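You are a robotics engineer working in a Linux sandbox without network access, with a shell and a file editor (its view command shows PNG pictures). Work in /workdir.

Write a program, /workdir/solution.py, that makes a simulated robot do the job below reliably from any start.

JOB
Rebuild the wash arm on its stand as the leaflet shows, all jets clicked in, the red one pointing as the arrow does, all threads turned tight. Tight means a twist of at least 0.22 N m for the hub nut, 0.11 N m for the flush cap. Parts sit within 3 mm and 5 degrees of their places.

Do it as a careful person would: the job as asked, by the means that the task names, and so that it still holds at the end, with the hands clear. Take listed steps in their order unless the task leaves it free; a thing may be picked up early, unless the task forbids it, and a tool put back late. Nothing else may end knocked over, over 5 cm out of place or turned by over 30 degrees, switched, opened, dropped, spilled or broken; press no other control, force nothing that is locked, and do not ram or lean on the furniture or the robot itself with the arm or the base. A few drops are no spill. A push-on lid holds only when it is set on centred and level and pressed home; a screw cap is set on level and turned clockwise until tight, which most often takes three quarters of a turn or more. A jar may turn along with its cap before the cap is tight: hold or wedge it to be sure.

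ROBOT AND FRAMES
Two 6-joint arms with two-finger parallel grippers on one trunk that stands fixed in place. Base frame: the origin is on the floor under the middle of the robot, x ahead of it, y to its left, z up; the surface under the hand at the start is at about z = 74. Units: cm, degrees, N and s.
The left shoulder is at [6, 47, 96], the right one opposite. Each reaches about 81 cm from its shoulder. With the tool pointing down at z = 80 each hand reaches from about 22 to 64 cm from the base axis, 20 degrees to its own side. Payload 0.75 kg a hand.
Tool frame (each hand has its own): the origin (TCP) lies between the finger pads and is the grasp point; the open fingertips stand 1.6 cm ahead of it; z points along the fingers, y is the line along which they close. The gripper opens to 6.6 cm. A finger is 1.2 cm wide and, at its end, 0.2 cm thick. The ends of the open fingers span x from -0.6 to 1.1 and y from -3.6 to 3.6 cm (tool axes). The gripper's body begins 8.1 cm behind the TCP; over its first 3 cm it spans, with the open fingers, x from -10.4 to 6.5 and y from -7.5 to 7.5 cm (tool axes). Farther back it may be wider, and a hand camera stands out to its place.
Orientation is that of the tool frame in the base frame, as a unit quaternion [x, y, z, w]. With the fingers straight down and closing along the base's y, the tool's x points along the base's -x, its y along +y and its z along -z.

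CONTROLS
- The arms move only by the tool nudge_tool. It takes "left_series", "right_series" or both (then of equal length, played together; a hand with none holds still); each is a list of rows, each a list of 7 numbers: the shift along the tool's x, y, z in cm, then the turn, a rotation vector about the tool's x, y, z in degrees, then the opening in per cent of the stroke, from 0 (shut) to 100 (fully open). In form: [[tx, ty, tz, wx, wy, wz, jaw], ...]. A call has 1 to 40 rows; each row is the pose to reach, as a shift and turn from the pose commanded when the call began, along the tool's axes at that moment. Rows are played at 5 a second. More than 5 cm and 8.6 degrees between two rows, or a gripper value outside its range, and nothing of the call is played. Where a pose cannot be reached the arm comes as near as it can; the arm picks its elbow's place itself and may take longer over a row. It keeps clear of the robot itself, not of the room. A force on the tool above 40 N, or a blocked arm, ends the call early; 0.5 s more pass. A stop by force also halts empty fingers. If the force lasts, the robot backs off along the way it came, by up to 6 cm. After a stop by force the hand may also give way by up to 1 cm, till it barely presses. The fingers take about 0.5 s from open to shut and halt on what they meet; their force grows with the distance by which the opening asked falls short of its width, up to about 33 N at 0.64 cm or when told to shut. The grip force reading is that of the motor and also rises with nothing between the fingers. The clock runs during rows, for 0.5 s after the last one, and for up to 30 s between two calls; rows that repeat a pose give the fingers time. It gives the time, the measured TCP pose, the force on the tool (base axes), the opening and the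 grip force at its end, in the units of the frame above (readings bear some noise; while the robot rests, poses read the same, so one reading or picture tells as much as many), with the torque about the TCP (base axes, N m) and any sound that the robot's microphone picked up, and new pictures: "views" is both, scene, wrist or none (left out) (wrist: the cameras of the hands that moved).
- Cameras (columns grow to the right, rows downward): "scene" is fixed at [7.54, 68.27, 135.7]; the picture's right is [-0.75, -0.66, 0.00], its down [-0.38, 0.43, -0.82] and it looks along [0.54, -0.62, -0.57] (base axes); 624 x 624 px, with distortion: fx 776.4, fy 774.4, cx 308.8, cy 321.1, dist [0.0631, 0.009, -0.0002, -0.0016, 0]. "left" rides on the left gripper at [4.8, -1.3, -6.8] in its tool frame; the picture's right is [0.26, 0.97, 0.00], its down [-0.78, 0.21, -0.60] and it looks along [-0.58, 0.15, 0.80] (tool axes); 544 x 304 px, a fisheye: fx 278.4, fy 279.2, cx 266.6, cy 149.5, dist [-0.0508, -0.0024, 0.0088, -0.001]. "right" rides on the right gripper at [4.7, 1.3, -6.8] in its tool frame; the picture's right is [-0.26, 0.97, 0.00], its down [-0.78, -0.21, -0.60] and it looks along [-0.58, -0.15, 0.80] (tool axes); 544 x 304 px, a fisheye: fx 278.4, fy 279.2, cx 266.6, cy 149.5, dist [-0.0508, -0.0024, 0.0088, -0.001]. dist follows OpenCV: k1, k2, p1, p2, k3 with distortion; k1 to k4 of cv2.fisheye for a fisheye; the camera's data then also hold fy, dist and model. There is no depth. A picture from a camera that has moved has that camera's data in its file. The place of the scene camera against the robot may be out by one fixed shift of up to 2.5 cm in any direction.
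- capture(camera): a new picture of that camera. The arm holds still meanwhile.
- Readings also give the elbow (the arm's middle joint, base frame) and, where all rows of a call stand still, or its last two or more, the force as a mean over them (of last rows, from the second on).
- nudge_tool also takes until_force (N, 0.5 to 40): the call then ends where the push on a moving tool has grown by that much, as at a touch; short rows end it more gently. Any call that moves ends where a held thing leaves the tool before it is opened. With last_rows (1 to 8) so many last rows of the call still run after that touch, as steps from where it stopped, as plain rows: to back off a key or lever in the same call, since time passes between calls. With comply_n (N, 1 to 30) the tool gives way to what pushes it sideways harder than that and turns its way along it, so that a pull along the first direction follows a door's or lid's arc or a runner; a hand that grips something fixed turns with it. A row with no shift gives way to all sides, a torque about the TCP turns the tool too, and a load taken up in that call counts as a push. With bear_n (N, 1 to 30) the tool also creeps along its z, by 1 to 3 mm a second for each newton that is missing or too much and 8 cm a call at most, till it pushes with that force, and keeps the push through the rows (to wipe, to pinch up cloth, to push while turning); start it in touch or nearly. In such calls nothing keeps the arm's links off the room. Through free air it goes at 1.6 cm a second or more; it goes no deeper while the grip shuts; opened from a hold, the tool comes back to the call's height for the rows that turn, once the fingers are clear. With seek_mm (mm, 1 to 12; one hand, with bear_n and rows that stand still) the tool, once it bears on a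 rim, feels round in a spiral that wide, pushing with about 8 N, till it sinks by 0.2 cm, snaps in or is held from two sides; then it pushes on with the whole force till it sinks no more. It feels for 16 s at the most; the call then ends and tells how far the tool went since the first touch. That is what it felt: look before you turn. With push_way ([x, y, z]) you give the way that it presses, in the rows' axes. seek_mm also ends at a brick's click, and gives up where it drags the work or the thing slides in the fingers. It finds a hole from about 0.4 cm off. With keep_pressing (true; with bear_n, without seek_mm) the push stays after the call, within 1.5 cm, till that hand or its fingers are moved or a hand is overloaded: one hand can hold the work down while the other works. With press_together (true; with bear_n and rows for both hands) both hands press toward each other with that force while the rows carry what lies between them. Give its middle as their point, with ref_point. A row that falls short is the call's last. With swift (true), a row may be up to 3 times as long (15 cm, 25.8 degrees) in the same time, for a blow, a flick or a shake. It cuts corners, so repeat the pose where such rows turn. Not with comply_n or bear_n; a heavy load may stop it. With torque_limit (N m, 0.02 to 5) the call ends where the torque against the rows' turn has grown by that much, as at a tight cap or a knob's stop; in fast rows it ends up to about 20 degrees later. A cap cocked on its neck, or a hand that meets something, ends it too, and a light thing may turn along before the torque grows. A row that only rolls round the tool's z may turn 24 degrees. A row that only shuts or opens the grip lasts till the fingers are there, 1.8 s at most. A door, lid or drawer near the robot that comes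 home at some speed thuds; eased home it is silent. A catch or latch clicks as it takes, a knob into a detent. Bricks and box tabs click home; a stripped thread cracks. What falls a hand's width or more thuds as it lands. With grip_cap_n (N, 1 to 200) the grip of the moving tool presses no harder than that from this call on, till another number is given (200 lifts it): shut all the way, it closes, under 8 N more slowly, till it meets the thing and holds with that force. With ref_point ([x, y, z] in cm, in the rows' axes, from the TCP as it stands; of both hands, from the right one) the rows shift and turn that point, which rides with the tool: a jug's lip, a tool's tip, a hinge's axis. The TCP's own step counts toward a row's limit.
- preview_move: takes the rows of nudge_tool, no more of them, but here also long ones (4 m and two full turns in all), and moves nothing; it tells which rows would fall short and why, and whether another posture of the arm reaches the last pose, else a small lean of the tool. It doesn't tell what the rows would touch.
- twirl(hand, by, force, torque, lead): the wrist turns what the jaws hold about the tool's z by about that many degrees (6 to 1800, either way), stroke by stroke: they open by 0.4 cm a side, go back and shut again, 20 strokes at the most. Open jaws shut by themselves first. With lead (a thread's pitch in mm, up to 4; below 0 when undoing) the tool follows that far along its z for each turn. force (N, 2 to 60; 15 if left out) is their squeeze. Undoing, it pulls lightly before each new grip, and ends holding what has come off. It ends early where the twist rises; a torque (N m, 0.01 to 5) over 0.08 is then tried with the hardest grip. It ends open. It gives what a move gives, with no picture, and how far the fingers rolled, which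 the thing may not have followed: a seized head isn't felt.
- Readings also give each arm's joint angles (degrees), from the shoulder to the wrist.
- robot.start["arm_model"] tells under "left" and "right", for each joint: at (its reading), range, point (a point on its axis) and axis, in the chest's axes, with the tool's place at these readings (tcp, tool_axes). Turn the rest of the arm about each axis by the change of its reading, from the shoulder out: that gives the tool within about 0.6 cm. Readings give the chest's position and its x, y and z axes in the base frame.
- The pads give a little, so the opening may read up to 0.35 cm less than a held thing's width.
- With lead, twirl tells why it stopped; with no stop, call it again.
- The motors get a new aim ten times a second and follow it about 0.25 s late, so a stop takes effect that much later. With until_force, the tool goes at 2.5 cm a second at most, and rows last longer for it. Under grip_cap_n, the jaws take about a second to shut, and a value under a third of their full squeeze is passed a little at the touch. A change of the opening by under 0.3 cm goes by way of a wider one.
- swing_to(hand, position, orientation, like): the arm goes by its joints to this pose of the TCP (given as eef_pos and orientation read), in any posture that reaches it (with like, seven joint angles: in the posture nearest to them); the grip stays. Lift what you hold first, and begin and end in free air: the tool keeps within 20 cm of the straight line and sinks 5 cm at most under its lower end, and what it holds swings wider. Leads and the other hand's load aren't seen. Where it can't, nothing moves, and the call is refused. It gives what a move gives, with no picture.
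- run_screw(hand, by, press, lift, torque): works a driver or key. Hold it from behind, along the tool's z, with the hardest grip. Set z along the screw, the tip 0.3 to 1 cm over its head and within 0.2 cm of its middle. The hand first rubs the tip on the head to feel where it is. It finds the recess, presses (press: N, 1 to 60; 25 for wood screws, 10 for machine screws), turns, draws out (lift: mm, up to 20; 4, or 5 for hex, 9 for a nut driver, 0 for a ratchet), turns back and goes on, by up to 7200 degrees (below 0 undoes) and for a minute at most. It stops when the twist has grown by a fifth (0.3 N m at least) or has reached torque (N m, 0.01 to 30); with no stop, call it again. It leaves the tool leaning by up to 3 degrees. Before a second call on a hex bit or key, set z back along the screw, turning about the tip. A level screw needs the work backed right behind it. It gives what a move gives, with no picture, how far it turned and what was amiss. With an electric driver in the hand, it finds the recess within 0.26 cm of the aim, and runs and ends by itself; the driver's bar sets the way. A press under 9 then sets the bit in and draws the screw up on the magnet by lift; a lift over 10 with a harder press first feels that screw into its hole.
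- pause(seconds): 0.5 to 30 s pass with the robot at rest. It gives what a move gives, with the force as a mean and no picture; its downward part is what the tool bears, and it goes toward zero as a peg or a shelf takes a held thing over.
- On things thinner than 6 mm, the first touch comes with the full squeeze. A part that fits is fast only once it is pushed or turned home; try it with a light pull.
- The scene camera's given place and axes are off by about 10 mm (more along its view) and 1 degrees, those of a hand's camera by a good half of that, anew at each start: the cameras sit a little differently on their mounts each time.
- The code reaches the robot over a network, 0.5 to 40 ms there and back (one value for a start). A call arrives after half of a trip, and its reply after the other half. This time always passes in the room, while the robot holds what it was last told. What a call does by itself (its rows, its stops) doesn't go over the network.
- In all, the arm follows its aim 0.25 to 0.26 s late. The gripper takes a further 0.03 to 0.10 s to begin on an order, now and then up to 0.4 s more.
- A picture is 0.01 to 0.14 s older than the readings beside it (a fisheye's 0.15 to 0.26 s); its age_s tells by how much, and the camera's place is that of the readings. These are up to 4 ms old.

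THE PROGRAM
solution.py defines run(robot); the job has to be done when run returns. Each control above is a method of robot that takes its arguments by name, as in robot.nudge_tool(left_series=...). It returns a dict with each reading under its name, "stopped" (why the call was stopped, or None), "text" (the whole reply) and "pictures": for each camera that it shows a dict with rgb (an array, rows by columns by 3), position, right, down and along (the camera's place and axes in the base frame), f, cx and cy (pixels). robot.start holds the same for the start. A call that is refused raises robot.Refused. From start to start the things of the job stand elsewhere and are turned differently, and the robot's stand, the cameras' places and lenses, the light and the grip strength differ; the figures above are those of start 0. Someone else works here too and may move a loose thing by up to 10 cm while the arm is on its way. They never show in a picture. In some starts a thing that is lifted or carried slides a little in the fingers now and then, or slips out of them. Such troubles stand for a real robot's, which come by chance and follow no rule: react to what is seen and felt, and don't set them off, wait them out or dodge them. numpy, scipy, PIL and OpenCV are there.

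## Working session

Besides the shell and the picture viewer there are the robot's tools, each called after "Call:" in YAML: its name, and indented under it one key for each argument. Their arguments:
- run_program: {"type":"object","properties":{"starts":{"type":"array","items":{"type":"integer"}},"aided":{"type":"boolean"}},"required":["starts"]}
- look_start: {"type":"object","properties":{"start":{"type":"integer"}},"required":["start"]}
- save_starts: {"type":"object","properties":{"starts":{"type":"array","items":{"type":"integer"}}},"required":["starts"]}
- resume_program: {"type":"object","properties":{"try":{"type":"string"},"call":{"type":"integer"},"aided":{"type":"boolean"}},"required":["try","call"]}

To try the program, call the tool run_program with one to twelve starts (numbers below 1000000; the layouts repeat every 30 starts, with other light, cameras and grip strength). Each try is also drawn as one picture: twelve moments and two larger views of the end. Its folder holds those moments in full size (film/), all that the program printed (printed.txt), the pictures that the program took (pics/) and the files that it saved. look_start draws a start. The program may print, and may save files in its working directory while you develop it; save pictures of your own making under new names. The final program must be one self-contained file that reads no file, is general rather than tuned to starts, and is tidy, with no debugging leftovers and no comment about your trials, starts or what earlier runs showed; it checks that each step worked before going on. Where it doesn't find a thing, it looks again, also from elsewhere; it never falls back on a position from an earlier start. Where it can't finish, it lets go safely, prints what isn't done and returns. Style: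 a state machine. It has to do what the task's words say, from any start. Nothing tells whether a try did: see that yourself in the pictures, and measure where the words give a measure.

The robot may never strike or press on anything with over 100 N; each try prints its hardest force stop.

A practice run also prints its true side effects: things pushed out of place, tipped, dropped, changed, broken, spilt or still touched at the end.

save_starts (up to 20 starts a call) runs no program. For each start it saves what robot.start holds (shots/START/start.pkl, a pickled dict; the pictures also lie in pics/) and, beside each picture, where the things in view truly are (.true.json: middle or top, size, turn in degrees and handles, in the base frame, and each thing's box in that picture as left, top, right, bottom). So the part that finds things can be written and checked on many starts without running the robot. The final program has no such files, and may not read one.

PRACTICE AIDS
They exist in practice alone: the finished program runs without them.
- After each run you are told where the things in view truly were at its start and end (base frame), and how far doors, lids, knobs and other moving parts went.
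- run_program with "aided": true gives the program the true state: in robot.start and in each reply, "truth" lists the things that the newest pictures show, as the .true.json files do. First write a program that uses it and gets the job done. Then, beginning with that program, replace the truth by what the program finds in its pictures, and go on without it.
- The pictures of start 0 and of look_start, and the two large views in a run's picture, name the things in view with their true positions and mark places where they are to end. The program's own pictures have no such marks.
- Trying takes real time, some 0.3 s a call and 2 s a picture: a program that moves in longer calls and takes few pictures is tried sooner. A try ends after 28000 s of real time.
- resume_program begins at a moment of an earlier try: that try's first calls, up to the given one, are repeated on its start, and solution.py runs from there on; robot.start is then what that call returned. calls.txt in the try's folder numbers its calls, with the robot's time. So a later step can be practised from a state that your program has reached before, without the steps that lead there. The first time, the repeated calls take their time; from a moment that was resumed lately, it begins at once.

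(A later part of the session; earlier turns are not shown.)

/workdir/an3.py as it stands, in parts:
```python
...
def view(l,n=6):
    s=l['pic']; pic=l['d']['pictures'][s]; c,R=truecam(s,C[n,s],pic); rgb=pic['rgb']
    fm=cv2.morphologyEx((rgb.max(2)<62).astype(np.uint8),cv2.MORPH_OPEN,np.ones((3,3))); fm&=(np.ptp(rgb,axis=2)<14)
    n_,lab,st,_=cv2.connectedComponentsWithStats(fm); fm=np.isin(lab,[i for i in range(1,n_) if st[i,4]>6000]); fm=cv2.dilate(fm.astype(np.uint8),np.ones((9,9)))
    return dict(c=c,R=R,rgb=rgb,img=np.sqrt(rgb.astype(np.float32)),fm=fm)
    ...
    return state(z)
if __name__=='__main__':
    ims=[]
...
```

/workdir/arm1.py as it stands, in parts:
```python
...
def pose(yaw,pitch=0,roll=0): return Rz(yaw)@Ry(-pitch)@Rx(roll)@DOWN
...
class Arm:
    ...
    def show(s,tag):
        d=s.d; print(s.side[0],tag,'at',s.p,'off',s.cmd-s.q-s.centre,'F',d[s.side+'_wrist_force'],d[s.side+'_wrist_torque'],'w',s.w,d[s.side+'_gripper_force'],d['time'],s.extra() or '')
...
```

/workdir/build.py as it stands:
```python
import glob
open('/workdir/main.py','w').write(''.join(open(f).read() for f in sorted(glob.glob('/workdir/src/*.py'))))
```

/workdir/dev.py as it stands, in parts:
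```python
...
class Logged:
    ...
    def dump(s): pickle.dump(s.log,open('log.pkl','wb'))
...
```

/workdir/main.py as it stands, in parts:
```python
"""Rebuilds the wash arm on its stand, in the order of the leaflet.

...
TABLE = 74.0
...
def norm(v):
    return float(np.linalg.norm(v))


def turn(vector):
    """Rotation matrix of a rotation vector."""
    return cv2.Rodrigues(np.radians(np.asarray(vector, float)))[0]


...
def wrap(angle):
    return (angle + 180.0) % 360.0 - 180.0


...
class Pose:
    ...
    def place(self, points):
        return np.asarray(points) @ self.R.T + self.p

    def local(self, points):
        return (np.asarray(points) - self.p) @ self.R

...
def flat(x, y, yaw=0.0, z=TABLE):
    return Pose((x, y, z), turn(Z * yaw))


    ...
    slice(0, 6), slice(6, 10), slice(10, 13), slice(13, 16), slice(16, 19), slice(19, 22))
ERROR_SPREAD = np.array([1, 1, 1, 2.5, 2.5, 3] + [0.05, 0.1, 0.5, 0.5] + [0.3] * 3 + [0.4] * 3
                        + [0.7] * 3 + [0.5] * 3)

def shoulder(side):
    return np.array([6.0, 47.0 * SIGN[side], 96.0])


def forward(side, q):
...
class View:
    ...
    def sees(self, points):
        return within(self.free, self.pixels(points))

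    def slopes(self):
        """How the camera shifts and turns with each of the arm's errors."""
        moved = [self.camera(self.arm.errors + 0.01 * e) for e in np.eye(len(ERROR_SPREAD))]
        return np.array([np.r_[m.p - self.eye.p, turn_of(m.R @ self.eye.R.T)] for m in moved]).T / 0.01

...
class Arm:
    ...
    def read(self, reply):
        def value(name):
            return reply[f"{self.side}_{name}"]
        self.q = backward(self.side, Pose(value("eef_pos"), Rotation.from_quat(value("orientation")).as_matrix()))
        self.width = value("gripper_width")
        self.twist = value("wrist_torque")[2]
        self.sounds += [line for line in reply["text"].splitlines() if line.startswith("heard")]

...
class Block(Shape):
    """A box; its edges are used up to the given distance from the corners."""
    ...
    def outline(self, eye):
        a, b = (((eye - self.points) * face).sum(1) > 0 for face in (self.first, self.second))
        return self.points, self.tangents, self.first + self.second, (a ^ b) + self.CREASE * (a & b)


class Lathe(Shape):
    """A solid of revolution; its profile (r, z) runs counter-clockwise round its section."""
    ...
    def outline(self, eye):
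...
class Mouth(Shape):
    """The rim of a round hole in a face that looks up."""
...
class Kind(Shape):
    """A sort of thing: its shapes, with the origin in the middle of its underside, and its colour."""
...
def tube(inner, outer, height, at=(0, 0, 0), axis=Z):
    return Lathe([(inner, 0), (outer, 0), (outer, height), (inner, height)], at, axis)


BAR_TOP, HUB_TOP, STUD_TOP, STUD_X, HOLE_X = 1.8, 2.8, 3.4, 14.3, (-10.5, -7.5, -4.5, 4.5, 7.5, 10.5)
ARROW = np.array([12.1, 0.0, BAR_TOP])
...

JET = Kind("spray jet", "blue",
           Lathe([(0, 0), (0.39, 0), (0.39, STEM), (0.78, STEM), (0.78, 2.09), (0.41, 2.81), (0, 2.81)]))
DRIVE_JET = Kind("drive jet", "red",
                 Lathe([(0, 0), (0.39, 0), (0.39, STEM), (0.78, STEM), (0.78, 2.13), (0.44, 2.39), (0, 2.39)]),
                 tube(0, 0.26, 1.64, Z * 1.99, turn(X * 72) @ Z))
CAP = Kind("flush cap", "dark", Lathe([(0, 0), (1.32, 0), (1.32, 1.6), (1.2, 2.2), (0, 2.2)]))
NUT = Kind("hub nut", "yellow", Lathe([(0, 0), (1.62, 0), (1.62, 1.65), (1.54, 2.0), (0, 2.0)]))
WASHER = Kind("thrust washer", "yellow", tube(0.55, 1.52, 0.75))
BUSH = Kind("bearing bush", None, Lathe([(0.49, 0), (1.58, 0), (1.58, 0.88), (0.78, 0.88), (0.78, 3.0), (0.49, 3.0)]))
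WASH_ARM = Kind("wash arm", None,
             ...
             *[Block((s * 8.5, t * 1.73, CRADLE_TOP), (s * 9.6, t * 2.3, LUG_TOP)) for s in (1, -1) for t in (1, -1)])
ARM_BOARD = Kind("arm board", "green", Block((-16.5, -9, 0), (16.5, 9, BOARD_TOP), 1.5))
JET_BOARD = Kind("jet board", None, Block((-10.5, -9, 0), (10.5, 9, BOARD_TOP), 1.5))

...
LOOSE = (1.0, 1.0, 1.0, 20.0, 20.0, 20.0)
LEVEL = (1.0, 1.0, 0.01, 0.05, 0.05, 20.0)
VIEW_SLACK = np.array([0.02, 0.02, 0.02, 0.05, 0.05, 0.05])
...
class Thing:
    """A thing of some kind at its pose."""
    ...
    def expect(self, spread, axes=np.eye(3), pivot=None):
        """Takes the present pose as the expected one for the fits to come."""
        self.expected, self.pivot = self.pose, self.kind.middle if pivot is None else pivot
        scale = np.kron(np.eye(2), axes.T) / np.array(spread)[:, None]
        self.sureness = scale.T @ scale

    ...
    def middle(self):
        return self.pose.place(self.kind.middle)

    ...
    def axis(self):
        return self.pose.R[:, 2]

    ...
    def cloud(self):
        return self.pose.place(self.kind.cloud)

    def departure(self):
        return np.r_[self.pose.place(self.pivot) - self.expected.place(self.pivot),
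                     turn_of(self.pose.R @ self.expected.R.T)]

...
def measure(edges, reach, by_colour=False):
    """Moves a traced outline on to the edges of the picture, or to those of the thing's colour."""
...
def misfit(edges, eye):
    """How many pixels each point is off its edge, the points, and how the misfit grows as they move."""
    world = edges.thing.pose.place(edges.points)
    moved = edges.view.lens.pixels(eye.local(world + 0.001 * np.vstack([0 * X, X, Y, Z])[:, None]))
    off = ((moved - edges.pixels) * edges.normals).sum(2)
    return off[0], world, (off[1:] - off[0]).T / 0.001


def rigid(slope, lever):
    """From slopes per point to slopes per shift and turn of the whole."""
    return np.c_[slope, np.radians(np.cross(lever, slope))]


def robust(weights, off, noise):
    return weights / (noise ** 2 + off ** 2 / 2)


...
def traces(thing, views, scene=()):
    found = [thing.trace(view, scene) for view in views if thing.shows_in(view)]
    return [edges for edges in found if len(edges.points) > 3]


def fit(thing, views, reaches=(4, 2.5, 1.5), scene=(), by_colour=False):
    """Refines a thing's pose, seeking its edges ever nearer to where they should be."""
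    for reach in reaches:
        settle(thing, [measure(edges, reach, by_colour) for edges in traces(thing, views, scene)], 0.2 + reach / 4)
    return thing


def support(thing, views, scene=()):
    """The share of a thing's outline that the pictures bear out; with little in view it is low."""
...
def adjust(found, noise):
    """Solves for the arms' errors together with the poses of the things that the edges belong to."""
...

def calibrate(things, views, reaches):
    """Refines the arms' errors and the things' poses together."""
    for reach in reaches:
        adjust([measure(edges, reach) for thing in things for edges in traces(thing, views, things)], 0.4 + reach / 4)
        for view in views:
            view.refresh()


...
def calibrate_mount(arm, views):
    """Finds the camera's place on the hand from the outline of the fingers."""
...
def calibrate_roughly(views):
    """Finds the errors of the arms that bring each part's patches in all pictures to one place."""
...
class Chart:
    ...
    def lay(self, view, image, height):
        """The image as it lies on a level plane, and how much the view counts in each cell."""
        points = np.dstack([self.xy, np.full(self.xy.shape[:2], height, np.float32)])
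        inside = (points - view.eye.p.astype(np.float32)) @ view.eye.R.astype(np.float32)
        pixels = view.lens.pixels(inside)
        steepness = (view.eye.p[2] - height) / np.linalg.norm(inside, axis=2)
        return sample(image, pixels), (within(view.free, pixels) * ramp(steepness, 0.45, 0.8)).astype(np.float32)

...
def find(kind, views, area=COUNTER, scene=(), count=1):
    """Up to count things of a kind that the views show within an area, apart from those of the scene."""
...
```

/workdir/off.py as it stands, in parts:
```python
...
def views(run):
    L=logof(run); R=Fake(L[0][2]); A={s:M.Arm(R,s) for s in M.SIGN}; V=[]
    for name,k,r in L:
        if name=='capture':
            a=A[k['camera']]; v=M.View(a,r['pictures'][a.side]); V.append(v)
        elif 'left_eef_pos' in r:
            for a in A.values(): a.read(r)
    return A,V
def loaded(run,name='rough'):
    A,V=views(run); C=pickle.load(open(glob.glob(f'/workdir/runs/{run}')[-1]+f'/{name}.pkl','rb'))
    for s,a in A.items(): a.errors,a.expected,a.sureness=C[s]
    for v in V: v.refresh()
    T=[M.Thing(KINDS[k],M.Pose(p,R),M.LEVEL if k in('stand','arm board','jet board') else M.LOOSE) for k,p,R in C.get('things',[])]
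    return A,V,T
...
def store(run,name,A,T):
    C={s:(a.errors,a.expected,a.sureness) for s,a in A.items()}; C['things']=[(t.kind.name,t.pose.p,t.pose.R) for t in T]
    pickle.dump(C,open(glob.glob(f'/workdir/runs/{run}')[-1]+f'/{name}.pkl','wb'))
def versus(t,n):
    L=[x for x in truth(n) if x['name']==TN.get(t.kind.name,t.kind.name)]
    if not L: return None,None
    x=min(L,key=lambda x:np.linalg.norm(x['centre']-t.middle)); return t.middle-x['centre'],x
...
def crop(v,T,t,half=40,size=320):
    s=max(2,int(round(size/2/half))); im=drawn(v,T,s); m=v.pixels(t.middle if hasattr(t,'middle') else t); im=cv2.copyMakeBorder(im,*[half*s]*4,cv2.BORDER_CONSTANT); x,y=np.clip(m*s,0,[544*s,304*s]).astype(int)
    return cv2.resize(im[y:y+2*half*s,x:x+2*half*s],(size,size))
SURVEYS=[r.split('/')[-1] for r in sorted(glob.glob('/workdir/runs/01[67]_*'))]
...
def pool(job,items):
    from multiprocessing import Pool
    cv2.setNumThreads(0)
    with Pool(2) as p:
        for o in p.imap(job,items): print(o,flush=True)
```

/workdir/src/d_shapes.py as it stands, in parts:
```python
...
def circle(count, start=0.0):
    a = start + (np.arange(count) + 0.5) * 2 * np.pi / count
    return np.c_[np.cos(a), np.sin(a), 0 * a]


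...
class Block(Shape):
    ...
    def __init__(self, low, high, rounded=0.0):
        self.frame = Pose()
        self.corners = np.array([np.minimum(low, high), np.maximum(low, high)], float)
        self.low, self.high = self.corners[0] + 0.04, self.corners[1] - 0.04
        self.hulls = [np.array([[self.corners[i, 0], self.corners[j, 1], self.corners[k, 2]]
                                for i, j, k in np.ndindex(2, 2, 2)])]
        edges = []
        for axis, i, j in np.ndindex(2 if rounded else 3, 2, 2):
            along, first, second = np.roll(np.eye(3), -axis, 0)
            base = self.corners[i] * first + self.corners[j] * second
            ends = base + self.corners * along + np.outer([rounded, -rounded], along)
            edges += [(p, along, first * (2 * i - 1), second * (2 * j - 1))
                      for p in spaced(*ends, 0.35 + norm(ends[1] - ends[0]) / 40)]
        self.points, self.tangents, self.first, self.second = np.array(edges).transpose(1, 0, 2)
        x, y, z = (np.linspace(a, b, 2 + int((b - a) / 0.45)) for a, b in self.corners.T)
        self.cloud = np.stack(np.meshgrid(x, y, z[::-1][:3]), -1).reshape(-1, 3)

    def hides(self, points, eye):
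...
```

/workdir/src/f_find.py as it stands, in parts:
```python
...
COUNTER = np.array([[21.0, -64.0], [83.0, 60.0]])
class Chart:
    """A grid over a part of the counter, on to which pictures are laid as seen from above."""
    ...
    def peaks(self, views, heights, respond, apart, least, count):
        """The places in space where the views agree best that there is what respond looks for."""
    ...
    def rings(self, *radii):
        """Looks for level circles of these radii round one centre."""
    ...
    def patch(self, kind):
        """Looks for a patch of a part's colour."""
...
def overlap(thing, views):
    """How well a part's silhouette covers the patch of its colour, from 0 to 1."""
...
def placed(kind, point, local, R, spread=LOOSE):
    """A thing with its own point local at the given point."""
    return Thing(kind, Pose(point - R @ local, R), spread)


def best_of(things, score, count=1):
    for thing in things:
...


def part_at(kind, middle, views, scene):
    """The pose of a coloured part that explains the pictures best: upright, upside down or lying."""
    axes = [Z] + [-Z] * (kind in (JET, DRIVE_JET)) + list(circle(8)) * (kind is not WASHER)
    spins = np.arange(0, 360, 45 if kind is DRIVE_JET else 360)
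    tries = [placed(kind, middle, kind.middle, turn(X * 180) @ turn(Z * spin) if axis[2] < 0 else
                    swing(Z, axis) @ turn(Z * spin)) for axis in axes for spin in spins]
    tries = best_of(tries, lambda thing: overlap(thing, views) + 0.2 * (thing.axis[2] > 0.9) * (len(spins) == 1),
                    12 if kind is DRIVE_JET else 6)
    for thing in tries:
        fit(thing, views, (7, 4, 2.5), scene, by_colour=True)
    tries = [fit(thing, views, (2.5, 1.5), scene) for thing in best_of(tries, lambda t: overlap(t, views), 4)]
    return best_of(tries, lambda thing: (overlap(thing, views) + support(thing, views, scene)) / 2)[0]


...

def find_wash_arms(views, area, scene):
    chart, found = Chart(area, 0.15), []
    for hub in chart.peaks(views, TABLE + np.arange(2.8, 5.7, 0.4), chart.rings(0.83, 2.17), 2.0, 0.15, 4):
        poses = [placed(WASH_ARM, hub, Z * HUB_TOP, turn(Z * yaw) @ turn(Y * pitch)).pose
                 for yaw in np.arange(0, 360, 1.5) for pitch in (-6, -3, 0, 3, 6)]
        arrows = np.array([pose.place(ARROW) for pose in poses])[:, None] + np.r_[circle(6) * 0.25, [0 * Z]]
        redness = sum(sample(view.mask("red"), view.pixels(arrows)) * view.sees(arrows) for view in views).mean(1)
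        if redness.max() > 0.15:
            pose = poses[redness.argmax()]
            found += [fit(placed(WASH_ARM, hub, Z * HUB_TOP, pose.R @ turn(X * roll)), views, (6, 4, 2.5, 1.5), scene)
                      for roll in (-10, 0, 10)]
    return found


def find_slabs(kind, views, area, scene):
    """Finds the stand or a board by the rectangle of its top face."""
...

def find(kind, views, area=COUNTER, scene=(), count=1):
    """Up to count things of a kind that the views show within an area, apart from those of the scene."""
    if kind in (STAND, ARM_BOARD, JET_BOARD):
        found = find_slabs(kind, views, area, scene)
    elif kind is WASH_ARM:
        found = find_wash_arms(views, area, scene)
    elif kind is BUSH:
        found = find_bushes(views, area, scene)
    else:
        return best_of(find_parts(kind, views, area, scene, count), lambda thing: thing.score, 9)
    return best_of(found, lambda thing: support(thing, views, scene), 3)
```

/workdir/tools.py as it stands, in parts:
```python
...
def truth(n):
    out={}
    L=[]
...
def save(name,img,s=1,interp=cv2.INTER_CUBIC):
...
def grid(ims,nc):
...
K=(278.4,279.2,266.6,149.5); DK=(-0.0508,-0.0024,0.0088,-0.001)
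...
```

View /workdir/v/a.png

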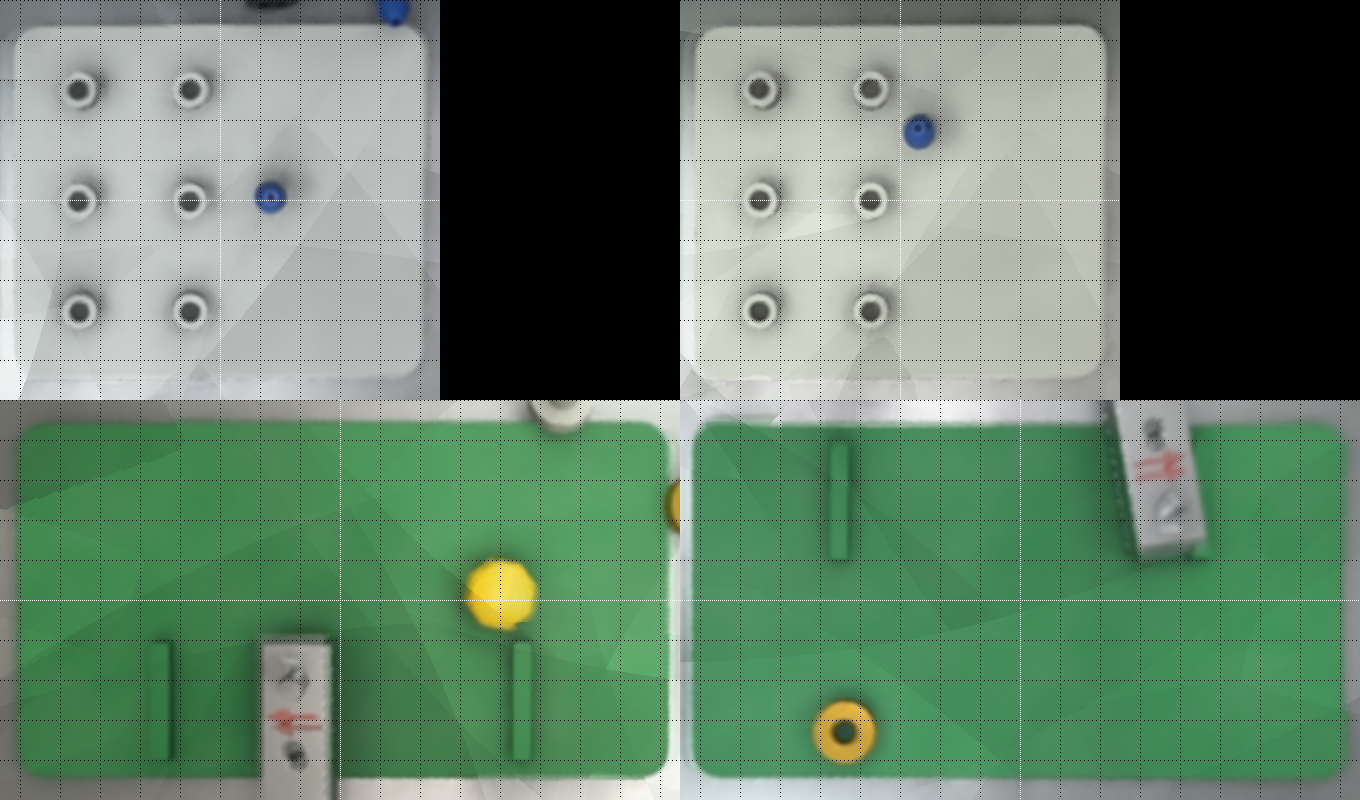

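```bash
cd /workdir && cat > dims.py <<'EOF'
from off import *
from main import *
import sys,time
D0=dict(jrs=.39,jz1=.86,jr=.78,jz2=2.09,jrt=.41,jh=2.81, rz2=2.13,rrt=.44,rh=2.39,nr=.26,nl=1.64,nz=1.99,na=1.8,
 cr=1.32,cz=1.6,crt=1.2,ch=2.2, ur=1.62,uz=1.65,urt=1.54,uh=2.0, wi=.55,wr=1.52,wh=.75, bi=.49,br=1.58,bz=.88,bs=.78,bh=3.0,
 hi=.83,hr=2.17,hh=2.8,aw=1.6,al=16,ah=1.8,sr=.5,sh=3.4,sx=14.3,hole=.46,h1=4.5,h2=7.5,h3=10.5,
 pl=11,pw=4.5,ph=1.2,kr=1.95,kh=3.4,dr=.45,dh=9.4,c0=8.5,c1=9.6,cw=2.3,cH=4.3,li=1.73,lh=5.3,
 gl=16.5,gw=9,gh=.8,r0=8.6,r1=9.4,ry0=8,ry1=2,rH=1.4, ol=10.5,ow=9,oh=.8,ox0=7.0,ox1=1.5,oy=5.5,oi=.5,oo=.9,oH=1.9)
USE={'spray jet':'jrs jz1 jr jz2 jrt jh','drive jet':'jrs jz1 jr rz2 rrt rh nr nl nz na','flush cap':'cr cz crt ch','hub nut':'ur uz urt uh','thrust washer':'wi wr wh','bearing bush':'bi br bz bs bh',
'wash arm':'hi hr hh aw al ah sr sh sx hole h1 h2 h3','stand':'pl pw ph kr kh dr dh c0 c1 cw cH li lh','arm board':'gl gw gh r0 r1 ry0 ry1 rH','jet board':'ol ow oh ox0 ox1 oy oi oo oH'}
def make(name,D):
    class d: pass
    for k,v in D.items(): setattr(d,k,v)
    if name=='spray jet': return Kind(name,'blue',Lathe([(0,0),(d.jrs,0),(d.jrs,d.jz1),(d.jr,d.jz1),(d.jr,d.jz2),(d.jrt,d.jh),(0,d.jh)]))
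    if name=='drive jet': return Kind(name,'red',Lathe([(0,0),(d.jrs,0),(d.jrs,d.jz1),(d.jr,d.jz1),(d.jr,d.rz2),(d.rrt,d.rh),(0,d.rh)]),tube(0,d.nr,d.nl,Z*d.nz,turn(X*(90-10*d.na))@Z))
    if name=='flush cap': return Kind(name,'dark',Lathe([(0,0),(d.cr,0),(d.cr,d.cz),(d.crt,d.ch),(0,d.ch)]))
    if name=='hub nut': return Kind(name,'yellow',Lathe([(0,0),(d.ur,0),(d.ur,d.uz),(d.urt,d.uh),(0,d.uh)]))
    if name=='thrust washer': return Kind(name,'yellow',tube(d.wi,d.wr,d.wh))
    if name=='bearing bush': return Kind(name,None,Lathe([(d.bi,0),(d.br,0),(d.br,d.bz),(d.bs,d.bz),(d.bs,d.bh),(d.bi,d.bh)]))
    if name=='wash arm': return Kind(name,None,tube(d.hi,d.hr,d.hh),*[Block((s*1.4,-d.aw,0),(s*d.al,d.aw,d.ah)) for s in (1,-1)],*[tube(0,d.sr,d.sh-d.ah,(s*d.sx,0,d.ah)) for s in (1,-1)],*[Mouth((s*x,0,d.ah),d.hole) for x in (d.h1,d.h2,d.h3) for s in (1,-1)])
    if name=='stand': return Kind(name,'navy',Block((-d.pl,-d.pw,0),(d.pl,d.pw,d.ph)),tube(0,d.kr,d.kh-d.ph,Z*d.ph),tube(0,d.dr,d.dh-d.kh,Z*d.kh),*[Block((s*d.c0,-d.cw,d.ph),(s*d.c1,d.cw,d.cH)) for s in (1,-1)],*[Block((s*d.c0,t*d.li,d.cH),(s*d.c1,t*d.cw,d.lh)) for s in (1,-1) for t in (1,-1)])
    if name=='arm board': return Kind(name,'green',Block((-d.gl,-d.gw,0),(d.gl,d.gw,d.gh),1.5),*[Block((s*d.r0,-d.ry0,d.gh),(s*d.r1,-d.ry1,d.rH)) for s in (1,-1)])
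    if name=='jet board': return Kind(name,None,Block((-d.ol,-d.ow,0),(d.ol,d.ow,d.oh),1.5),*[tube(d.oi,d.oo,d.oH-d.oh,(-x,y*d.oy,d.oh)) for x in (d.ox0,d.ox1) for y in (-1,0,1)])
NAMES=list(D0); ND=len(NAMES)
def raw(kind,eye):
    c=[np.concatenate(c) for c in zip(*[s.outline(eye) for s in kind.shapes])]; return c[0]
def job(arg):
    r,D,first=arg; n=lay(r); A,V,T=loaded(r,'fine' if first else 'dims'); K={k:make(k,D) for k in USE}; keep=[]
    for t in T:
        d,x=versus(t,n); t.kind=K[t.kind.name]
        if 'board' in t.kind.name or t.kind.name=='stand':
            if 'board' in t.kind.name: t.pose=flat(*t.pose.p[:2],(t.pose.yaw+90)%180-90)
            t.expect(LEVEL,pivot=0*Z); keep.append(t); continue
        if d is None or norm(d)>2 or abs(t.pose.tilt-x['tilt'])>13: continue
        if x['tilt']==0 and t.kind.name!='wash arm' and abs(x['foot_top_z'][0]-74)<.05:
            t.pose=flat(*t.middle[:2],t.pose.yaw); t.expect(LEVEL,pivot=0*Z)
        else: t.expect(LOOSE)
        keep.append(t)
    T=keep; calibrate(T,V,(3,2) if first else (2,)); store(r,'dims',A,T)
    found=[measure(e,1.5) for t in T for e in traces(t,V,T)]; PK={(k,p):make(k,{**D,p:D[p]+.004}) for k in USE for p in USE[k].split()}
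    arms=list(A.values()); sizes=[ND]+[22]*2+[6]*(len(V)+len(T)); at=dict(zip(['d']+arms+V+T,np.split(np.arange(sum(sizes)),np.cumsum(sizes))))
    pri=[(np.zeros((ND,ND)),np.zeros(ND))]+[(a.sureness,a.errors-a.expected) for a in arms]+[(np.diag(VIEW_SLACK**-2.),np.zeros(6)) for v in V]+[(t.sureness,t.departure()) for t in T]
    H=block_diag(*[S for S,_ in pri]); g=np.concatenate([S@o for S,o in pri]); sl={v:v.slopes() for v in V}; offs=[]
    for e in found:
        v,t=e.view,e.thing; off,world,slope=misfit(e,v.eye); bv=-rigid(slope,world-v.eye.p); eye=t.pose.local(v.eye.p); Jd=np.zeros((len(off),ND)); base=raw(t.kind,eye); idx=cKDTree(base).query(e.points)[1]
        for p in USE[t.kind.name].split():
            b=raw(PK[t.kind.name,p],eye)
            if b.shape==base.shape: Jd[:,NAMES.index(p)]=(np.clip((b-base)[idx]/.004,-3,3)@t.pose.R.T*slope).sum(1)
        J=np.c_[Jd,bv@sl[v],bv,rigid(slope,world-t.pose.place(t.pivot))]; W=J.T*robust(e.weights,off,.6); k=np.r_[at['d'],at[v.arm],at[v],at[t]]; H[np.ix_(k,k)]+=W@J; g[k]+=W@off; offs.append(off[e.weights>.4])
    S=np.linalg.solve(H[ND:,ND:],np.c_[H[ND:,:ND],g[ND:]])
    return H[:ND,:ND]-H[:ND,ND:]@S[:,:-1],g[:ND]-H[:ND,ND:]@S[:,-1],np.median(abs(np.concatenate(offs))),[a.errors for a in arms]
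if __name__=='__main__':
    from multiprocessing import Pool
    cv2.setNumThreads(0); D=dict(D0); R=[r for r in SURVEYS if lay(r)!=19]
    with Pool(2) as p:
        for it in range(6):
            O=p.map(job,[(r,D,it==0) for r in R]); H=sum(o[0] for o in O)+np.eye(ND)*25; g=sum(o[1] for o in O)+25*np.array([D[k]-D0[k] for k in NAMES])
            st=-np.linalg.solve(H,g)*1.5; D={k:D[k]+s for k,s in zip(NAMES,st)}; print(it,np.round([o[2] for o in O],2),abs(st).max())
    print(' '.join('%s=%.2f'%(k,D[k]) for k in NAMES)); pickle.dump(D,open('dims.pkl','wb'))
    E=np.array([e for o in O for e in o[3]]); print('mean',E.mean(0)); print('sd',E.std(0)); print('l-r',(E[::2]-E[1::2]).std(0))
EOF
export OMP_NUM_THREADS=1 OPENBLAS_NUM_THREADS=1; time python3 dims.py
```

```text
0 [0.37 0.39 0.4  0.39 0.42 0.42 0.39 0.4  0.36 0.38 0.42] 0.2438822584840082
1 [0.34 0.34 0.37 0.36 0.39 0.4  0.35 0.37 0.34 0.33 0.39] 0.09485491871416393
2 [0.34 0.34 0.36 0.35 0.39 0.4  0.35 0.37 0.34 0.33 0.39] 0.0965666555377746
3 [0.34 0.34 0.36 0.34 0.38 0.4  0.35 0.36 0.34 0.33 0.39] 0.06814734197515193
4 [0.33 0.34 0.36 0.34 0.38 0.4  0.35 0.36 0.34 0.33 0.38] 0.02686821939298291
5 [0.33 0.34 0.36 0.34 0.38 0.4  0.34 0.36 0.34 0.33 0.38] 0.0252751539628575
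jrs=0.40 jz1=0.77 jr=0.77 jz2=2.01 jrt=0.38 jh=2.74 rz2=2.06 rrt=0.39 rh=2.36 nr=0.30 nl=1.62 nz=1.87 na=1.97 cr=1.31 cz=1.56 crt=1.19 ch=2.05 ur=1.62 uz=1.67 urt=1.57 uh=1.91 wi=0.60 wr=1.52 wh=0.73 bi=0.48 br=1.58 bz=0.82 bs=0.78 bh=2.91 hi=0.82 hr=2.17 hh=2.72 aw=1.60 al=16.02 ah=1.73 sr=0.55 sh=3.30 sx=14.35 hole=0.45 h1=4.51 h2=7.52 h3=10.52 pl=10.98 pw=4.46 ph=0.92 kr=1.96 kh=3.09 dr=0.46 dh=9.13 c0=8.46 c1=9.59 cw=2.28 cH=3.98 li=1.73 lh=4.94 gl=16.52 gw=9.02 gh=0.64 r0=8.59 r1=9.46 ry0=7.97 ry1=2.06 rH=1.16 ol=10.50 ow=8.98 oh=0.62 ox0=7.00 ox1=1.48 oy=5.52 oi=0.50 oo=0.86 oH=1.69
mean [-0.12  0.07  0.08  0.25  0.03  0.24 -0.01 -0.06 -0.11 -0.09  0.04  0.04 -0.01 -0.   -0.   -0.08  0.03 -0.03 -0.23  0.1  -0.02 -0.03]
sd [0.87 0.25 0.39 3.15 1.46 2.33 0.01 0.06 0.2  0.44 0.28 0.27 0.08 0.11 0.21 0.15 0.44 0.33 0.39 0.32 0.32 0.27]
l-r [1.35 0.35 0.5  4.72 2.12 1.98 0.02 0.1  0.21 0.59 0.35 0.4  0.12 0.21 0.42 0.12 0.41 0.3  0.63 0.49 0.42 0.31]
real	0m57.980s
user	1m44.706s
sys	0m1.097s
```

```bash
cd /workdir && python3 - <<'EOF'
s=open('src/d_shapes.py').read()
i=s.index('BAR_TOP, HUB_TOP')
s=s[:i]+'''BAR_TOP, HUB_TOP, STUD_TOP, STUD_X, HOLE_X = 1.73, 2.72, 3.3, 14.32, (-10.5, -7.5, -4.5, 4.5, 7.5, 10.5)
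ARROW = np.array([12.1, 0.0, BAR_TOP])
PLATE_TOP, COLLAR_TOP, CRADLE_TOP, LUG_TOP, SPINDLE_TOP = 0.92, 3.09, 3.98, 4.94, 9.13
BOARD_TOP, STEM = 0.63, 0.77

JET = Kind("spray jet", "blue",
           Lathe([(0, 0), (0.4, 0), (0.4, STEM), (0.77, STEM), (0.77, 2.01), (0.38, 2.74), (0, 2.74)]))
DRIVE_JET = Kind("drive jet", "red",
                 Lathe([(0, 0), (0.4, 0), (0.4, STEM), (0.77, STEM), (0.77, 2.06), (0.39, 2.36), (0, 2.36)]),
                 tube(0, 0.3, 1.62, Z * 1.87, turn(X * 70) @ Z))
CAP = Kind("flush cap", "dark", Lathe([(0, 0), (1.31, 0), (1.31, 1.56), (1.19, 2.05), (0, 2.05)]))
NUT = Kind("hub nut", "yellow", Lathe([(0, 0), (1.62, 0), (1.62, 1.67), (1.57, 1.91), (0, 1.91)]))
WASHER = Kind("thrust washer", "yellow", tube(0.6, 1.52, 0.73))
BUSH = Kind("bearing bush", None,
            Lathe([(0.48, 0), (1.58, 0), (1.58, 0.82), (0.78, 0.82), (0.78, 2.91), (0.48, 2.91)]))
WASH_ARM = Kind("wash arm", None,
                tube(0.82, 2.17, HUB_TOP),
                *[Block((s * 1.4, -1.6, 0), (s * 16, 1.6, BAR_TOP)) for s in (1, -1)],
                *[tube(0, 0.55, STUD_TOP - BAR_TOP, (s * STUD_X, 0, BAR_TOP)) for s in (1, -1)],
                *[Mouth((x, 0, BAR_TOP), 0.45) for x in HOLE_X])
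STAND = Kind("stand", "navy",
             Block((-10.98, -4.46, 0), (10.98, 4.46, PLATE_TOP)),
             tube(0, 1.96, COLLAR_TOP - PLATE_TOP, Z * PLATE_TOP),
             tube(0, 0.46, SPINDLE_TOP - COLLAR_TOP, Z * COLLAR_TOP),
             *[Block((s * 8.46, -2.28, PLATE_TOP), (s * 9.59, 2.28, CRADLE_TOP)) for s in (1, -1)],
             *[Block((s * 8.46, t * 1.73, CRADLE_TOP), (s * 9.59, t * 2.28, LUG_TOP))
               for s in (1, -1) for t in (1, -1)])
ARM_BOARD = Kind("arm board", "green",
                 Block((-16.5, -9, 0), (16.5, 9, BOARD_TOP), 1.5),
                 *[Block((s * 8.57, -7.97, BOARD_TOP), (s * 9.43, -2.05, 1.16)) for s in (1, -1)])
JET_BOARD = Kind("jet board", None,
                 Block((-10.5, -9, 0), (10.5, 9, BOARD_TOP), 1.5),
                 *[tube(0.5, 0.86, 1.06, (x, y, BOARD_TOP)) for x in (-7, -1.5) for y in (-5.5, 0, 5.5)])
BOARDS = (ARM_BOARD, JET_BOARD)
'''
open('src/d_shapes.py','w').write(s)
s=open('src/a_base.py').read()
i=s.index('ERROR_SPREAD = '); j=s.index('\n\n\ndef shoulder')
s=s[:i]+'''ERROR_SPREAD = np.array([1, 0.6, 0.6, 3, 2, 3] + [0.05, 0.1, 0.4, 0.5] + [0.35] * 3 + [0.4] * 3
                        + [0.55] * 3 + [0.4] * 3)'''+s[j:]
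open('src/a_base.py','w').write(s)
s=open('src/e_fit.py').read()
s=s.replace('''def calibrate(things, views, reaches):
    """Refines the arms' errors and the things' poses together."""
    for reach in reaches:
        adjust([measure(edges, reach) for thing in things for edges in traces(thing, views, things)], 0.4 + reach / 4)
''','''def calibrate(things, views, reaches, by_colour=False):
    """Refines the arms' errors and the things' poses together."""
    for reach in reaches:
        adjust([measure(edges, reach, by_colour) for thing in things for edges in traces(thing, views, things)],
               0.4 + reach / 4)
''')
s=s.replace('''        self.expected, self.pivot = self.pose, self.kind.middle if pivot is None else pivot
''','''        self.expected, self.pivot = self.pose, self.kind.middle if pivot is None else pivot
''')
open('src/e_fit.py','w').write(s)
EOF
python3 build.py; cat > t6.py <<'EOF'
from off import *
from main import *
def job(r):
    out=str(lay(r))
    for rough in (0,1):
        A,V=views(r)
        for a in A.values(): calibrate_mount(a,[v for v in V if v.arm is a])
        if rough: calibrate_roughly(V)
        L=V[:12] if not rough else V
        T=[find(STAND,L)[0],find(ARM_BOARD,V[:12])[0]]
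        S=[Thing(Kind('',t.kind.colour,t.kind.shapes[0]),t.pose,LEVEL) for t in T]
        calibrate(S,L,(30,20,14,10,7,5),by_colour=True)
        T=[find(STAND,L)[0],find(ARM_BOARD,V[:12])[0]]
        calibrate(T,L,(4,2.5))
        out+=' | %.2f %.2f %s'%(support(T[0],V[:12]),support(T[1],V[:12]),A['left'].errors[:6])
        if rough: store(r,'rough',A,[])
    return out
pool(job,SURVEYS)
EOF
export OMP_NUM_THREADS=1 OPENBLAS_NUM_THREADS=1; time python3 t6.py
```

```text
1 | 0.64 0.60 [-0.2   0.12  0.14  0.93 -0.05 -0.26] | 0.64 0.59 [-0.07  0.13  0.14  0.93 -0.06 -0.26]
7 | 0.62 0.50 [-2.01  0.11  0.21  7.03  0.07  1.14] | 0.62 0.50 [-1.43  0.07  0.24  7.04  0.08  1.12]
8 | 0.63 0.61 [ 0.11  0.07  0.66 -0.99 -2.74 -1.39] | 0.63 0.61 [-0.1   0.12  0.64 -0.99 -2.76 -1.39]
9 | 0.70 0.66 [ 0.08  0.09 -0.41  1.07  0.63  2.83] | 0.70 0.66 [-0.57  0.04 -0.4   1.07  0.62  2.82]
12 | 0.65 0.60 [ 1.49 -0.16  0.13 -5.21  0.96 -1.81] | 0.64 0.60 [ 1.37 -0.22  0.15 -5.2   0.95 -1.82]
13 | 0.56 0.53 [ 0.26  0.53  0.18 -2.15  0.76 -3.17] | 0.56 0.53 [ 1.05  0.45  0.18 -2.15  0.78 -3.17]
16 | 0.48 0.55 [-0.48  0.09 -0.19  0.11  0.76 -2.94] | 0.48 0.55 [-0.18  0.06 -0.2   0.11  0.78 -2.97]
17 | 0.67 0.61 [-1.16  0.12 -0.33  2.84  0.8  -3.66] | 0.67 0.61 [-0.53  0.08 -0.33  2.83  0.81 -3.66]
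19 | 0.59 0.57 [-2.15  0.21 -0.53  6.91  1.92 -0.44] | 0.59 0.57 [-1.68  0.18 -0.52  6.91  1.93 -0.44]
22 | 0.60 0.54 [-1.15 -0.01 -0.34  3.99 -2.77 -1.41] | 0.60 0.54 [-1.71 -0.02 -0.33  3.99 -2.79 -1.42]
23 | 0.69 0.66 [ 0.54 -0.25  0.73 -1.67 -0.07  1.95] | 0.70 0.66 [ 0.49 -0.28  0.73 -1.67 -0.07  1.94]
28 | 0.64 0.59 [-0.39 -0.04  0.38  1.76 -0.02  1.29] | 0.64 0.59 [-0.88 -0.03  0.34  1.76  0.01  1.28]
real	0m49.152s
user	1m36.105s
sys	0m0.822s
```

```bash
cd /workdir
python3 - <<'EOF'
s=open('src/d_shapes.py').read()
s=s.replace('''        x, y, z = (np.linspace(a, b, 2 + int((b - a) / 0.45)) for a, b in self.corners.T)
        self.cloud = np.stack(np.meshgrid(x, y, z[::-1][:3]), -1).reshape(-1, 3)
''','''        x, y, z = (np.linspace(a, b, 2 + int((b - a) / 0.45)) for a, b in self.corners.T)
        self.cloud = np.r_[np.stack(np.meshgrid(x, y, z[-1]), -1).reshape(-1, 3), self.hulls[0]]
''')
open('src/d_shapes.py','w').write(s)
s=open('src/f_find.py').read()
i=s.index('def part_at'); j=s.index('def find_wash_arms')
s=s[:i]+'''def merit(thing, views, scene):
    """How well a thing's pose explains the pictures; one that sinks into the counter counts less."""
    score = support(thing, views, scene)
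    if thing.kind.colour and thing.kind in PARTS:
        score = (score + overlap(thing, views)) / 2
    return score - 0.2 * max(0.0, TABLE - 0.2 - thing.cloud[:, 2].min())


def likeliest(tries, views, scene):
    """The best of some poses of a part, or its standing upright on the counter or a board."""
    best = best_of(tries, lambda thing: merit(thing, views, scene))[0]
    for level in TABLE + np.array([0, BOARD_TOP]):
        if abs(best.middle[2] - best.kind.middle[2] - level) < 0.35:
            yaw = max(tries, key=lambda thing: thing.score + (thing.axis[2] > 0.9)).pose.yaw
            upright = fit(Thing(best.kind, flat(*best.middle[:2], yaw, level), LEVEL), views, (3, 2, 1.5), scene)
            upright.score = merit(upright, views, scene) + 0.03
            best = max(best, upright, key=lambda thing: thing.score)
    return best


def part_at(kind, middle, views, scene):
    """The pose of a coloured part that explains the pictures best: upright, upside down or lying."""
    spins = [turn(Z * spin) for spin in range(0, 360, 45 if kind is DRIVE_JET else 360)]
    leans = [np.eye(3)] + [turn(X * 180)] * (kind in (JET, DRIVE_JET))
    leans += [turn(axis * (20 if kind is WASHER else 90)) for axis in circle(8)]
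    tries = [placed(kind, middle, kind.middle, lean @ spin) for lean in leans for spin in spins]
    tries = best_of(tries, lambda thing: overlap(thing, views) + 0.05 * (thing.axis[2] > 0.99), 7 + len(spins))
    tries = [fit(thing, views, (7, 4, 2.5), scene, by_colour=True) for thing in tries]
    tries = [fit(thing, views, (2.5, 1.5), scene) for thing in best_of(tries, lambda t: overlap(t, views), 5)]
    return likeliest(tries, views, scene)


def taken(point, scene):
    """Whether a known thing, other than a board, is at this place."""
    return any(thing.kind not in BOARDS and cKDTree(thing.cloud).query(point)[0] < min(0.95, 0.7 * thing.kind.radius)
               or thing.kind in PARTS and norm(thing.middle - point) < thing.kind.radius for thing in scene)


def find_parts(kind, views, area, scene, count):
    chart = Chart(area, 0.2)
    middles = chart.peaks(views, TABLE + np.arange(0.4, 3.7, 0.4), chart.patch(kind), 1.1 * kind.radius, 0.2, 12)
    return [part_at(kind, middle, views, scene) for middle in [m for m in middles if not taken(m, scene)][:count + 2]]


def find_bushes(views, area, scene):
    """Finds the bush by the circles of its top end and of its flange."""
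    chart, tries = Chart(area, 0.12), []
    for radii, z in (((0.48, 0.78), BUSH.height), ((1.58,), 0.82)):
        for point in chart.peaks(views, TABLE + z + np.array([0, 0.35, 0.7]), chart.rings(*radii), 1.5, 0.2, 14):
            if not taken(point, scene):
                leans = [np.eye(3)] + [turn(22 * axis) for axis in circle(8)]
                tries += best_of([placed(BUSH, point, Z * z, R) for R in leans], lambda t: support(t, views, scene), 2)
    tries = best_of(tries, lambda thing: thing.score, 6)
    return [likeliest([fit(thing, views, (5, 3, 2, 1.5), scene)], views, scene) for thing in tries]


'''+s[j:]
i=s.index('def find(')
s=s[:i]+'''def find(kind, views, area=COUNTER, scene=(), count=1):
    """Up to count things of a kind that the views show within an area, apart from those of the scene."""
    if kind in PARTS and kind.colour:
        found, least = find_parts(kind, views, area, scene, count), 0.56
    elif kind is BUSH:
        found, least = find_bushes(views, area, scene), 0.48
    else:
        found = find_wash_arms(views, area, scene) if kind is WASH_ARM else find_slabs(kind, views, area, scene)
        found, least = best_of(found, lambda thing: support(thing, views, scene)), 0.4 if kind is WASH_ARM else 0.2
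    kept = []
    for thing in sorted(found, key=lambda thing: -thing.score):
        if thing.score > least and (kind not in PARTS or not taken(thing.middle, [*scene, *kept])):
            kept.append(thing)
    return kept[:count]


INVENTORY = {STAND: 1, ARM_BOARD: 1, JET_BOARD: 1, WASH_ARM: 1, NUT: 1, WASHER: 1, CAP: 2, JET: 5, DRIVE_JET: 1, BUSH: 1}


def take_stock(views):
    """Calibrates the arms from the pictures of the survey, and gives the things that they show."""
    for arm in dict.fromkeys(view.arm for view in views):
        calibrate_mount(arm, [view for view in views if view.arm is arm])
    calibrate_roughly(views)
    slabs = [Thing(Kind(kind.name, kind.colour, kind.shapes[0]), thing.pose, LEVEL)
             for kind in (STAND, ARM_BOARD) for thing in find_slabs(kind, views, COUNTER, ())[:1]]
    calibrate(slabs, views, (20, 14, 10, 7, 5), by_colour=True)
    things = []
    for kind, count in INVENTORY.items():
        things += find(kind, views, COUNTER, things, count)
        if kind is JET_BOARD:
            calibrate(things, views, (5, 3, 2))
    calibrate(things, views, (2.5, 1.5, 1.5))
    return things
'''
open('src/f_find.py','w').write(s)
open('src/d_shapes.py','a').write('PARTS = (JET, DRIVE_JET, CAP, NUT, WASHER, BUSH)\n')
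EOF
python3 build.py; cat > t4.py <<'EOF'
from off import *
import time,sys
def job(r):
    A,V=views(r); n=lay(r); t=time.time(); T=M.take_stock(V); store(r,'fine',A,T); out='%d %.0fs n=%d'%(n,time.time()-t,len(T))
    D=[(t,*versus(t,n)) for t in T]; D=[d for d in D if d[1] is not None and 'board' not in d[0].kind.name]
    P=np.array([d[0].middle for d in D]); E=np.array([d[1] for d in D]); ok=np.linalg.norm(E,axis=1)<2.5
    J=np.zeros((len(P),2,3)); J[:,0,0]=J[:,1,1]=1; J[:,0,2]=-P[:,1]; J[:,1,2]=P[:,0]-50; ok&=np.array([d[0].kind is not M.DRIVE_JET for d in D])
    x=np.linalg.lstsq(J[ok].reshape(-1,3),E[ok,:2].ravel(),rcond=None)[0]; R=E[:,:2]-J@x; out+=' rms %.2f minscore %.2f'%(np.sqrt((R[ok]**2).mean()),min(d[0].score for d in D))
    for (t,d,x),r_ in zip(D,R):
        if np.linalg.norm(r_)>(.3 if t.kind is not M.DRIVE_JET else .7) or abs(t.pose.tilt-x['tilt'])>4: out+=' | %s %.2f %s t%d/%d'%(t.kind.name,t.score,r_.round(1),t.pose.tilt,x['tilt'])
        if t.kind is M.DRIVE_JET and x['tilt']==0: out+=' red yaw %d'%M.wrap(t.pose.yaw-x['yaw'])
    return out
pool(job,SURVEYS)
EOF
export OMP_NUM_THREADS=1 OPENBLAS_NUM_THREADS=1; time python3 t4.py; python3 -c "
from tools import *
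for n in range(30):
    for t in truth(n):
        if 'leaflet' in t['name']: print(n,t['centre'],t['size'],t['yaw'],t['tilt'],t['foot_top_z'])
"
```

```text
1 29s n=15 rms 0.05 minscore 0.64 | flush cap 0.75 [ 0.  -0.1] t94/90 red yaw 0
7 29s n=14 rms 0.06 minscore 0.59 red yaw 0
8 30s n=15 rms 0.05 minscore 0.62 red yaw 0
9 30s n=15 rms 0.05 minscore 0.67 red yaw 1
12 29s n=15 rms 0.04 minscore 0.65 red yaw 0
13 30s n=15 rms 0.05 minscore 0.59
16 30s n=15 rms 0.06 minscore 0.54 red yaw 0
17 31s n=15 rms 0.05 minscore 0.60 | drive jet 0.79 [0.3 0.3] t4/0 red yaw 2
19 29s n=14 rms 0.04 minscore 0.58 red yaw -5
22 30s n=15 rms 0.06 minscore 0.63
23 30s n=15 rms 0.04 minscore 0.62 red yaw 0
28 31s n=15 rms 0.05 minscore 0.63
9 [81.9, -14.2, 87.3] [42.0, 19.3, 26.5] -89.0 0 [74.0, 100.5]
10 [78.4, -23.1, 87.3] [42.0, 19.3, 26.5] -90.0 0 [74.0, 100.5]
15 [79.1, -5.7, 87.3] [42.0, 19.3, 26.5] -85.0 0 [74.0, 100.5]
25 [77.1, -11.5, 87.3] [42.0, 19.3, 26.5] -91.0 0 [74.0, 100.5]
real	3m2.381s
user	5m52.316s
sys	0m2.901s
```

```bash
cd /workdir && cat > t7.py <<'EOF'
from off import *
from main import *
ims=[]
for r in ('016_start37','017_start49'):
    A,V,T=loaded(r,'fine')
    for k,c in INVENTORY.items():
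        if sum(t.kind is k for t in T)<c:
            print(r,k.name)
            if k in PARTS:
                for f in find_parts(k,V,COUNTER,T,1): print(f.middle,f.pose.tilt,f.score,taken(f.middle,T))
                p=np.array([56.1,-51.4,75.5]); vs=[v for v in V if v.sees(p[None])[0]]
                ims+=[crop(v,T,p,30,200) for v in vs[:6]]
            else:
                for f in find_wash_arms(V,COUNTER,T): print(f.middle,f.pose.yaw,support(f,V,T))
save('a',grid(ims,6))
EOF
python3 t7.py
```

```text
016_start37 jet board
[61.79 11.44 76.07] 82.13197797803075 0.6119757302598899
[61.79 11.44 76.07] 82.14005102052396 0.6122277053692154
[61.79 11.44 76.07] 82.12586496710055 0.6113414920968827
[ 77.46 -20.93  76.33] 166.44105070805034 0.18650690400259973
[ 77.34 -21.1   76.41] 166.53775112972497 0.17715199386016875
[ 77.09 -21.35  76.63] 166.5136177667771 0.16845670106780464
017_start49 spray jet
[ 56.17 -50.95  75.15] 62.69427857032479 0.4591174737671454 False
```

View /workdir/v/a.png

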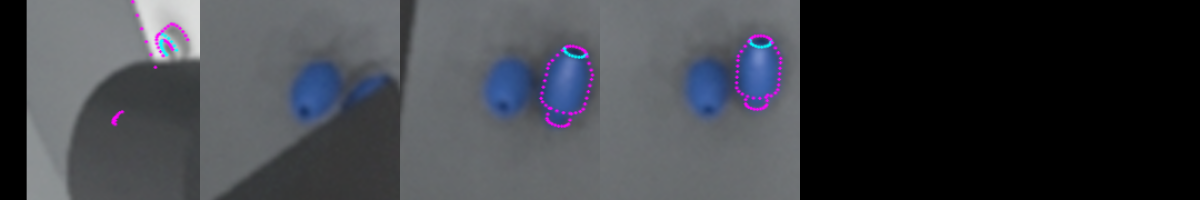

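```bash
cd /workdir && cat > t7.py <<'EOF'
from off import *
from main import *
ims=[]
A,V,T=loaded('017_start49','fine')
for v in (V[0],V[10],V[11],V[12],V[22],V[23]):
    im=(255*(v.rgb/255)**.6).astype(np.uint8); cs,_=cv2.findContours(v.free.astype(np.uint8),cv2.RETR_LIST,cv2.CHAIN_APPROX_NONE); cv2.drawContours(im,cs,-1,(255,0,255),1); ims.append(im)
save('a',grid(ims,3))
A,V,T=loaded('016_start37','fine')
for f in find_slabs(JET_BOARD,V,COUNTER,T): print(f.pose.p,f.pose.yaw,support(f,V,T))
EOF
python3 t7.py
```

```text
[51.09 29.73 74.  ] 0.7223314518582746 0.1591423672297486
[51.11 29.73 74.  ] -179.2552307752625 0.11278943233772483
```

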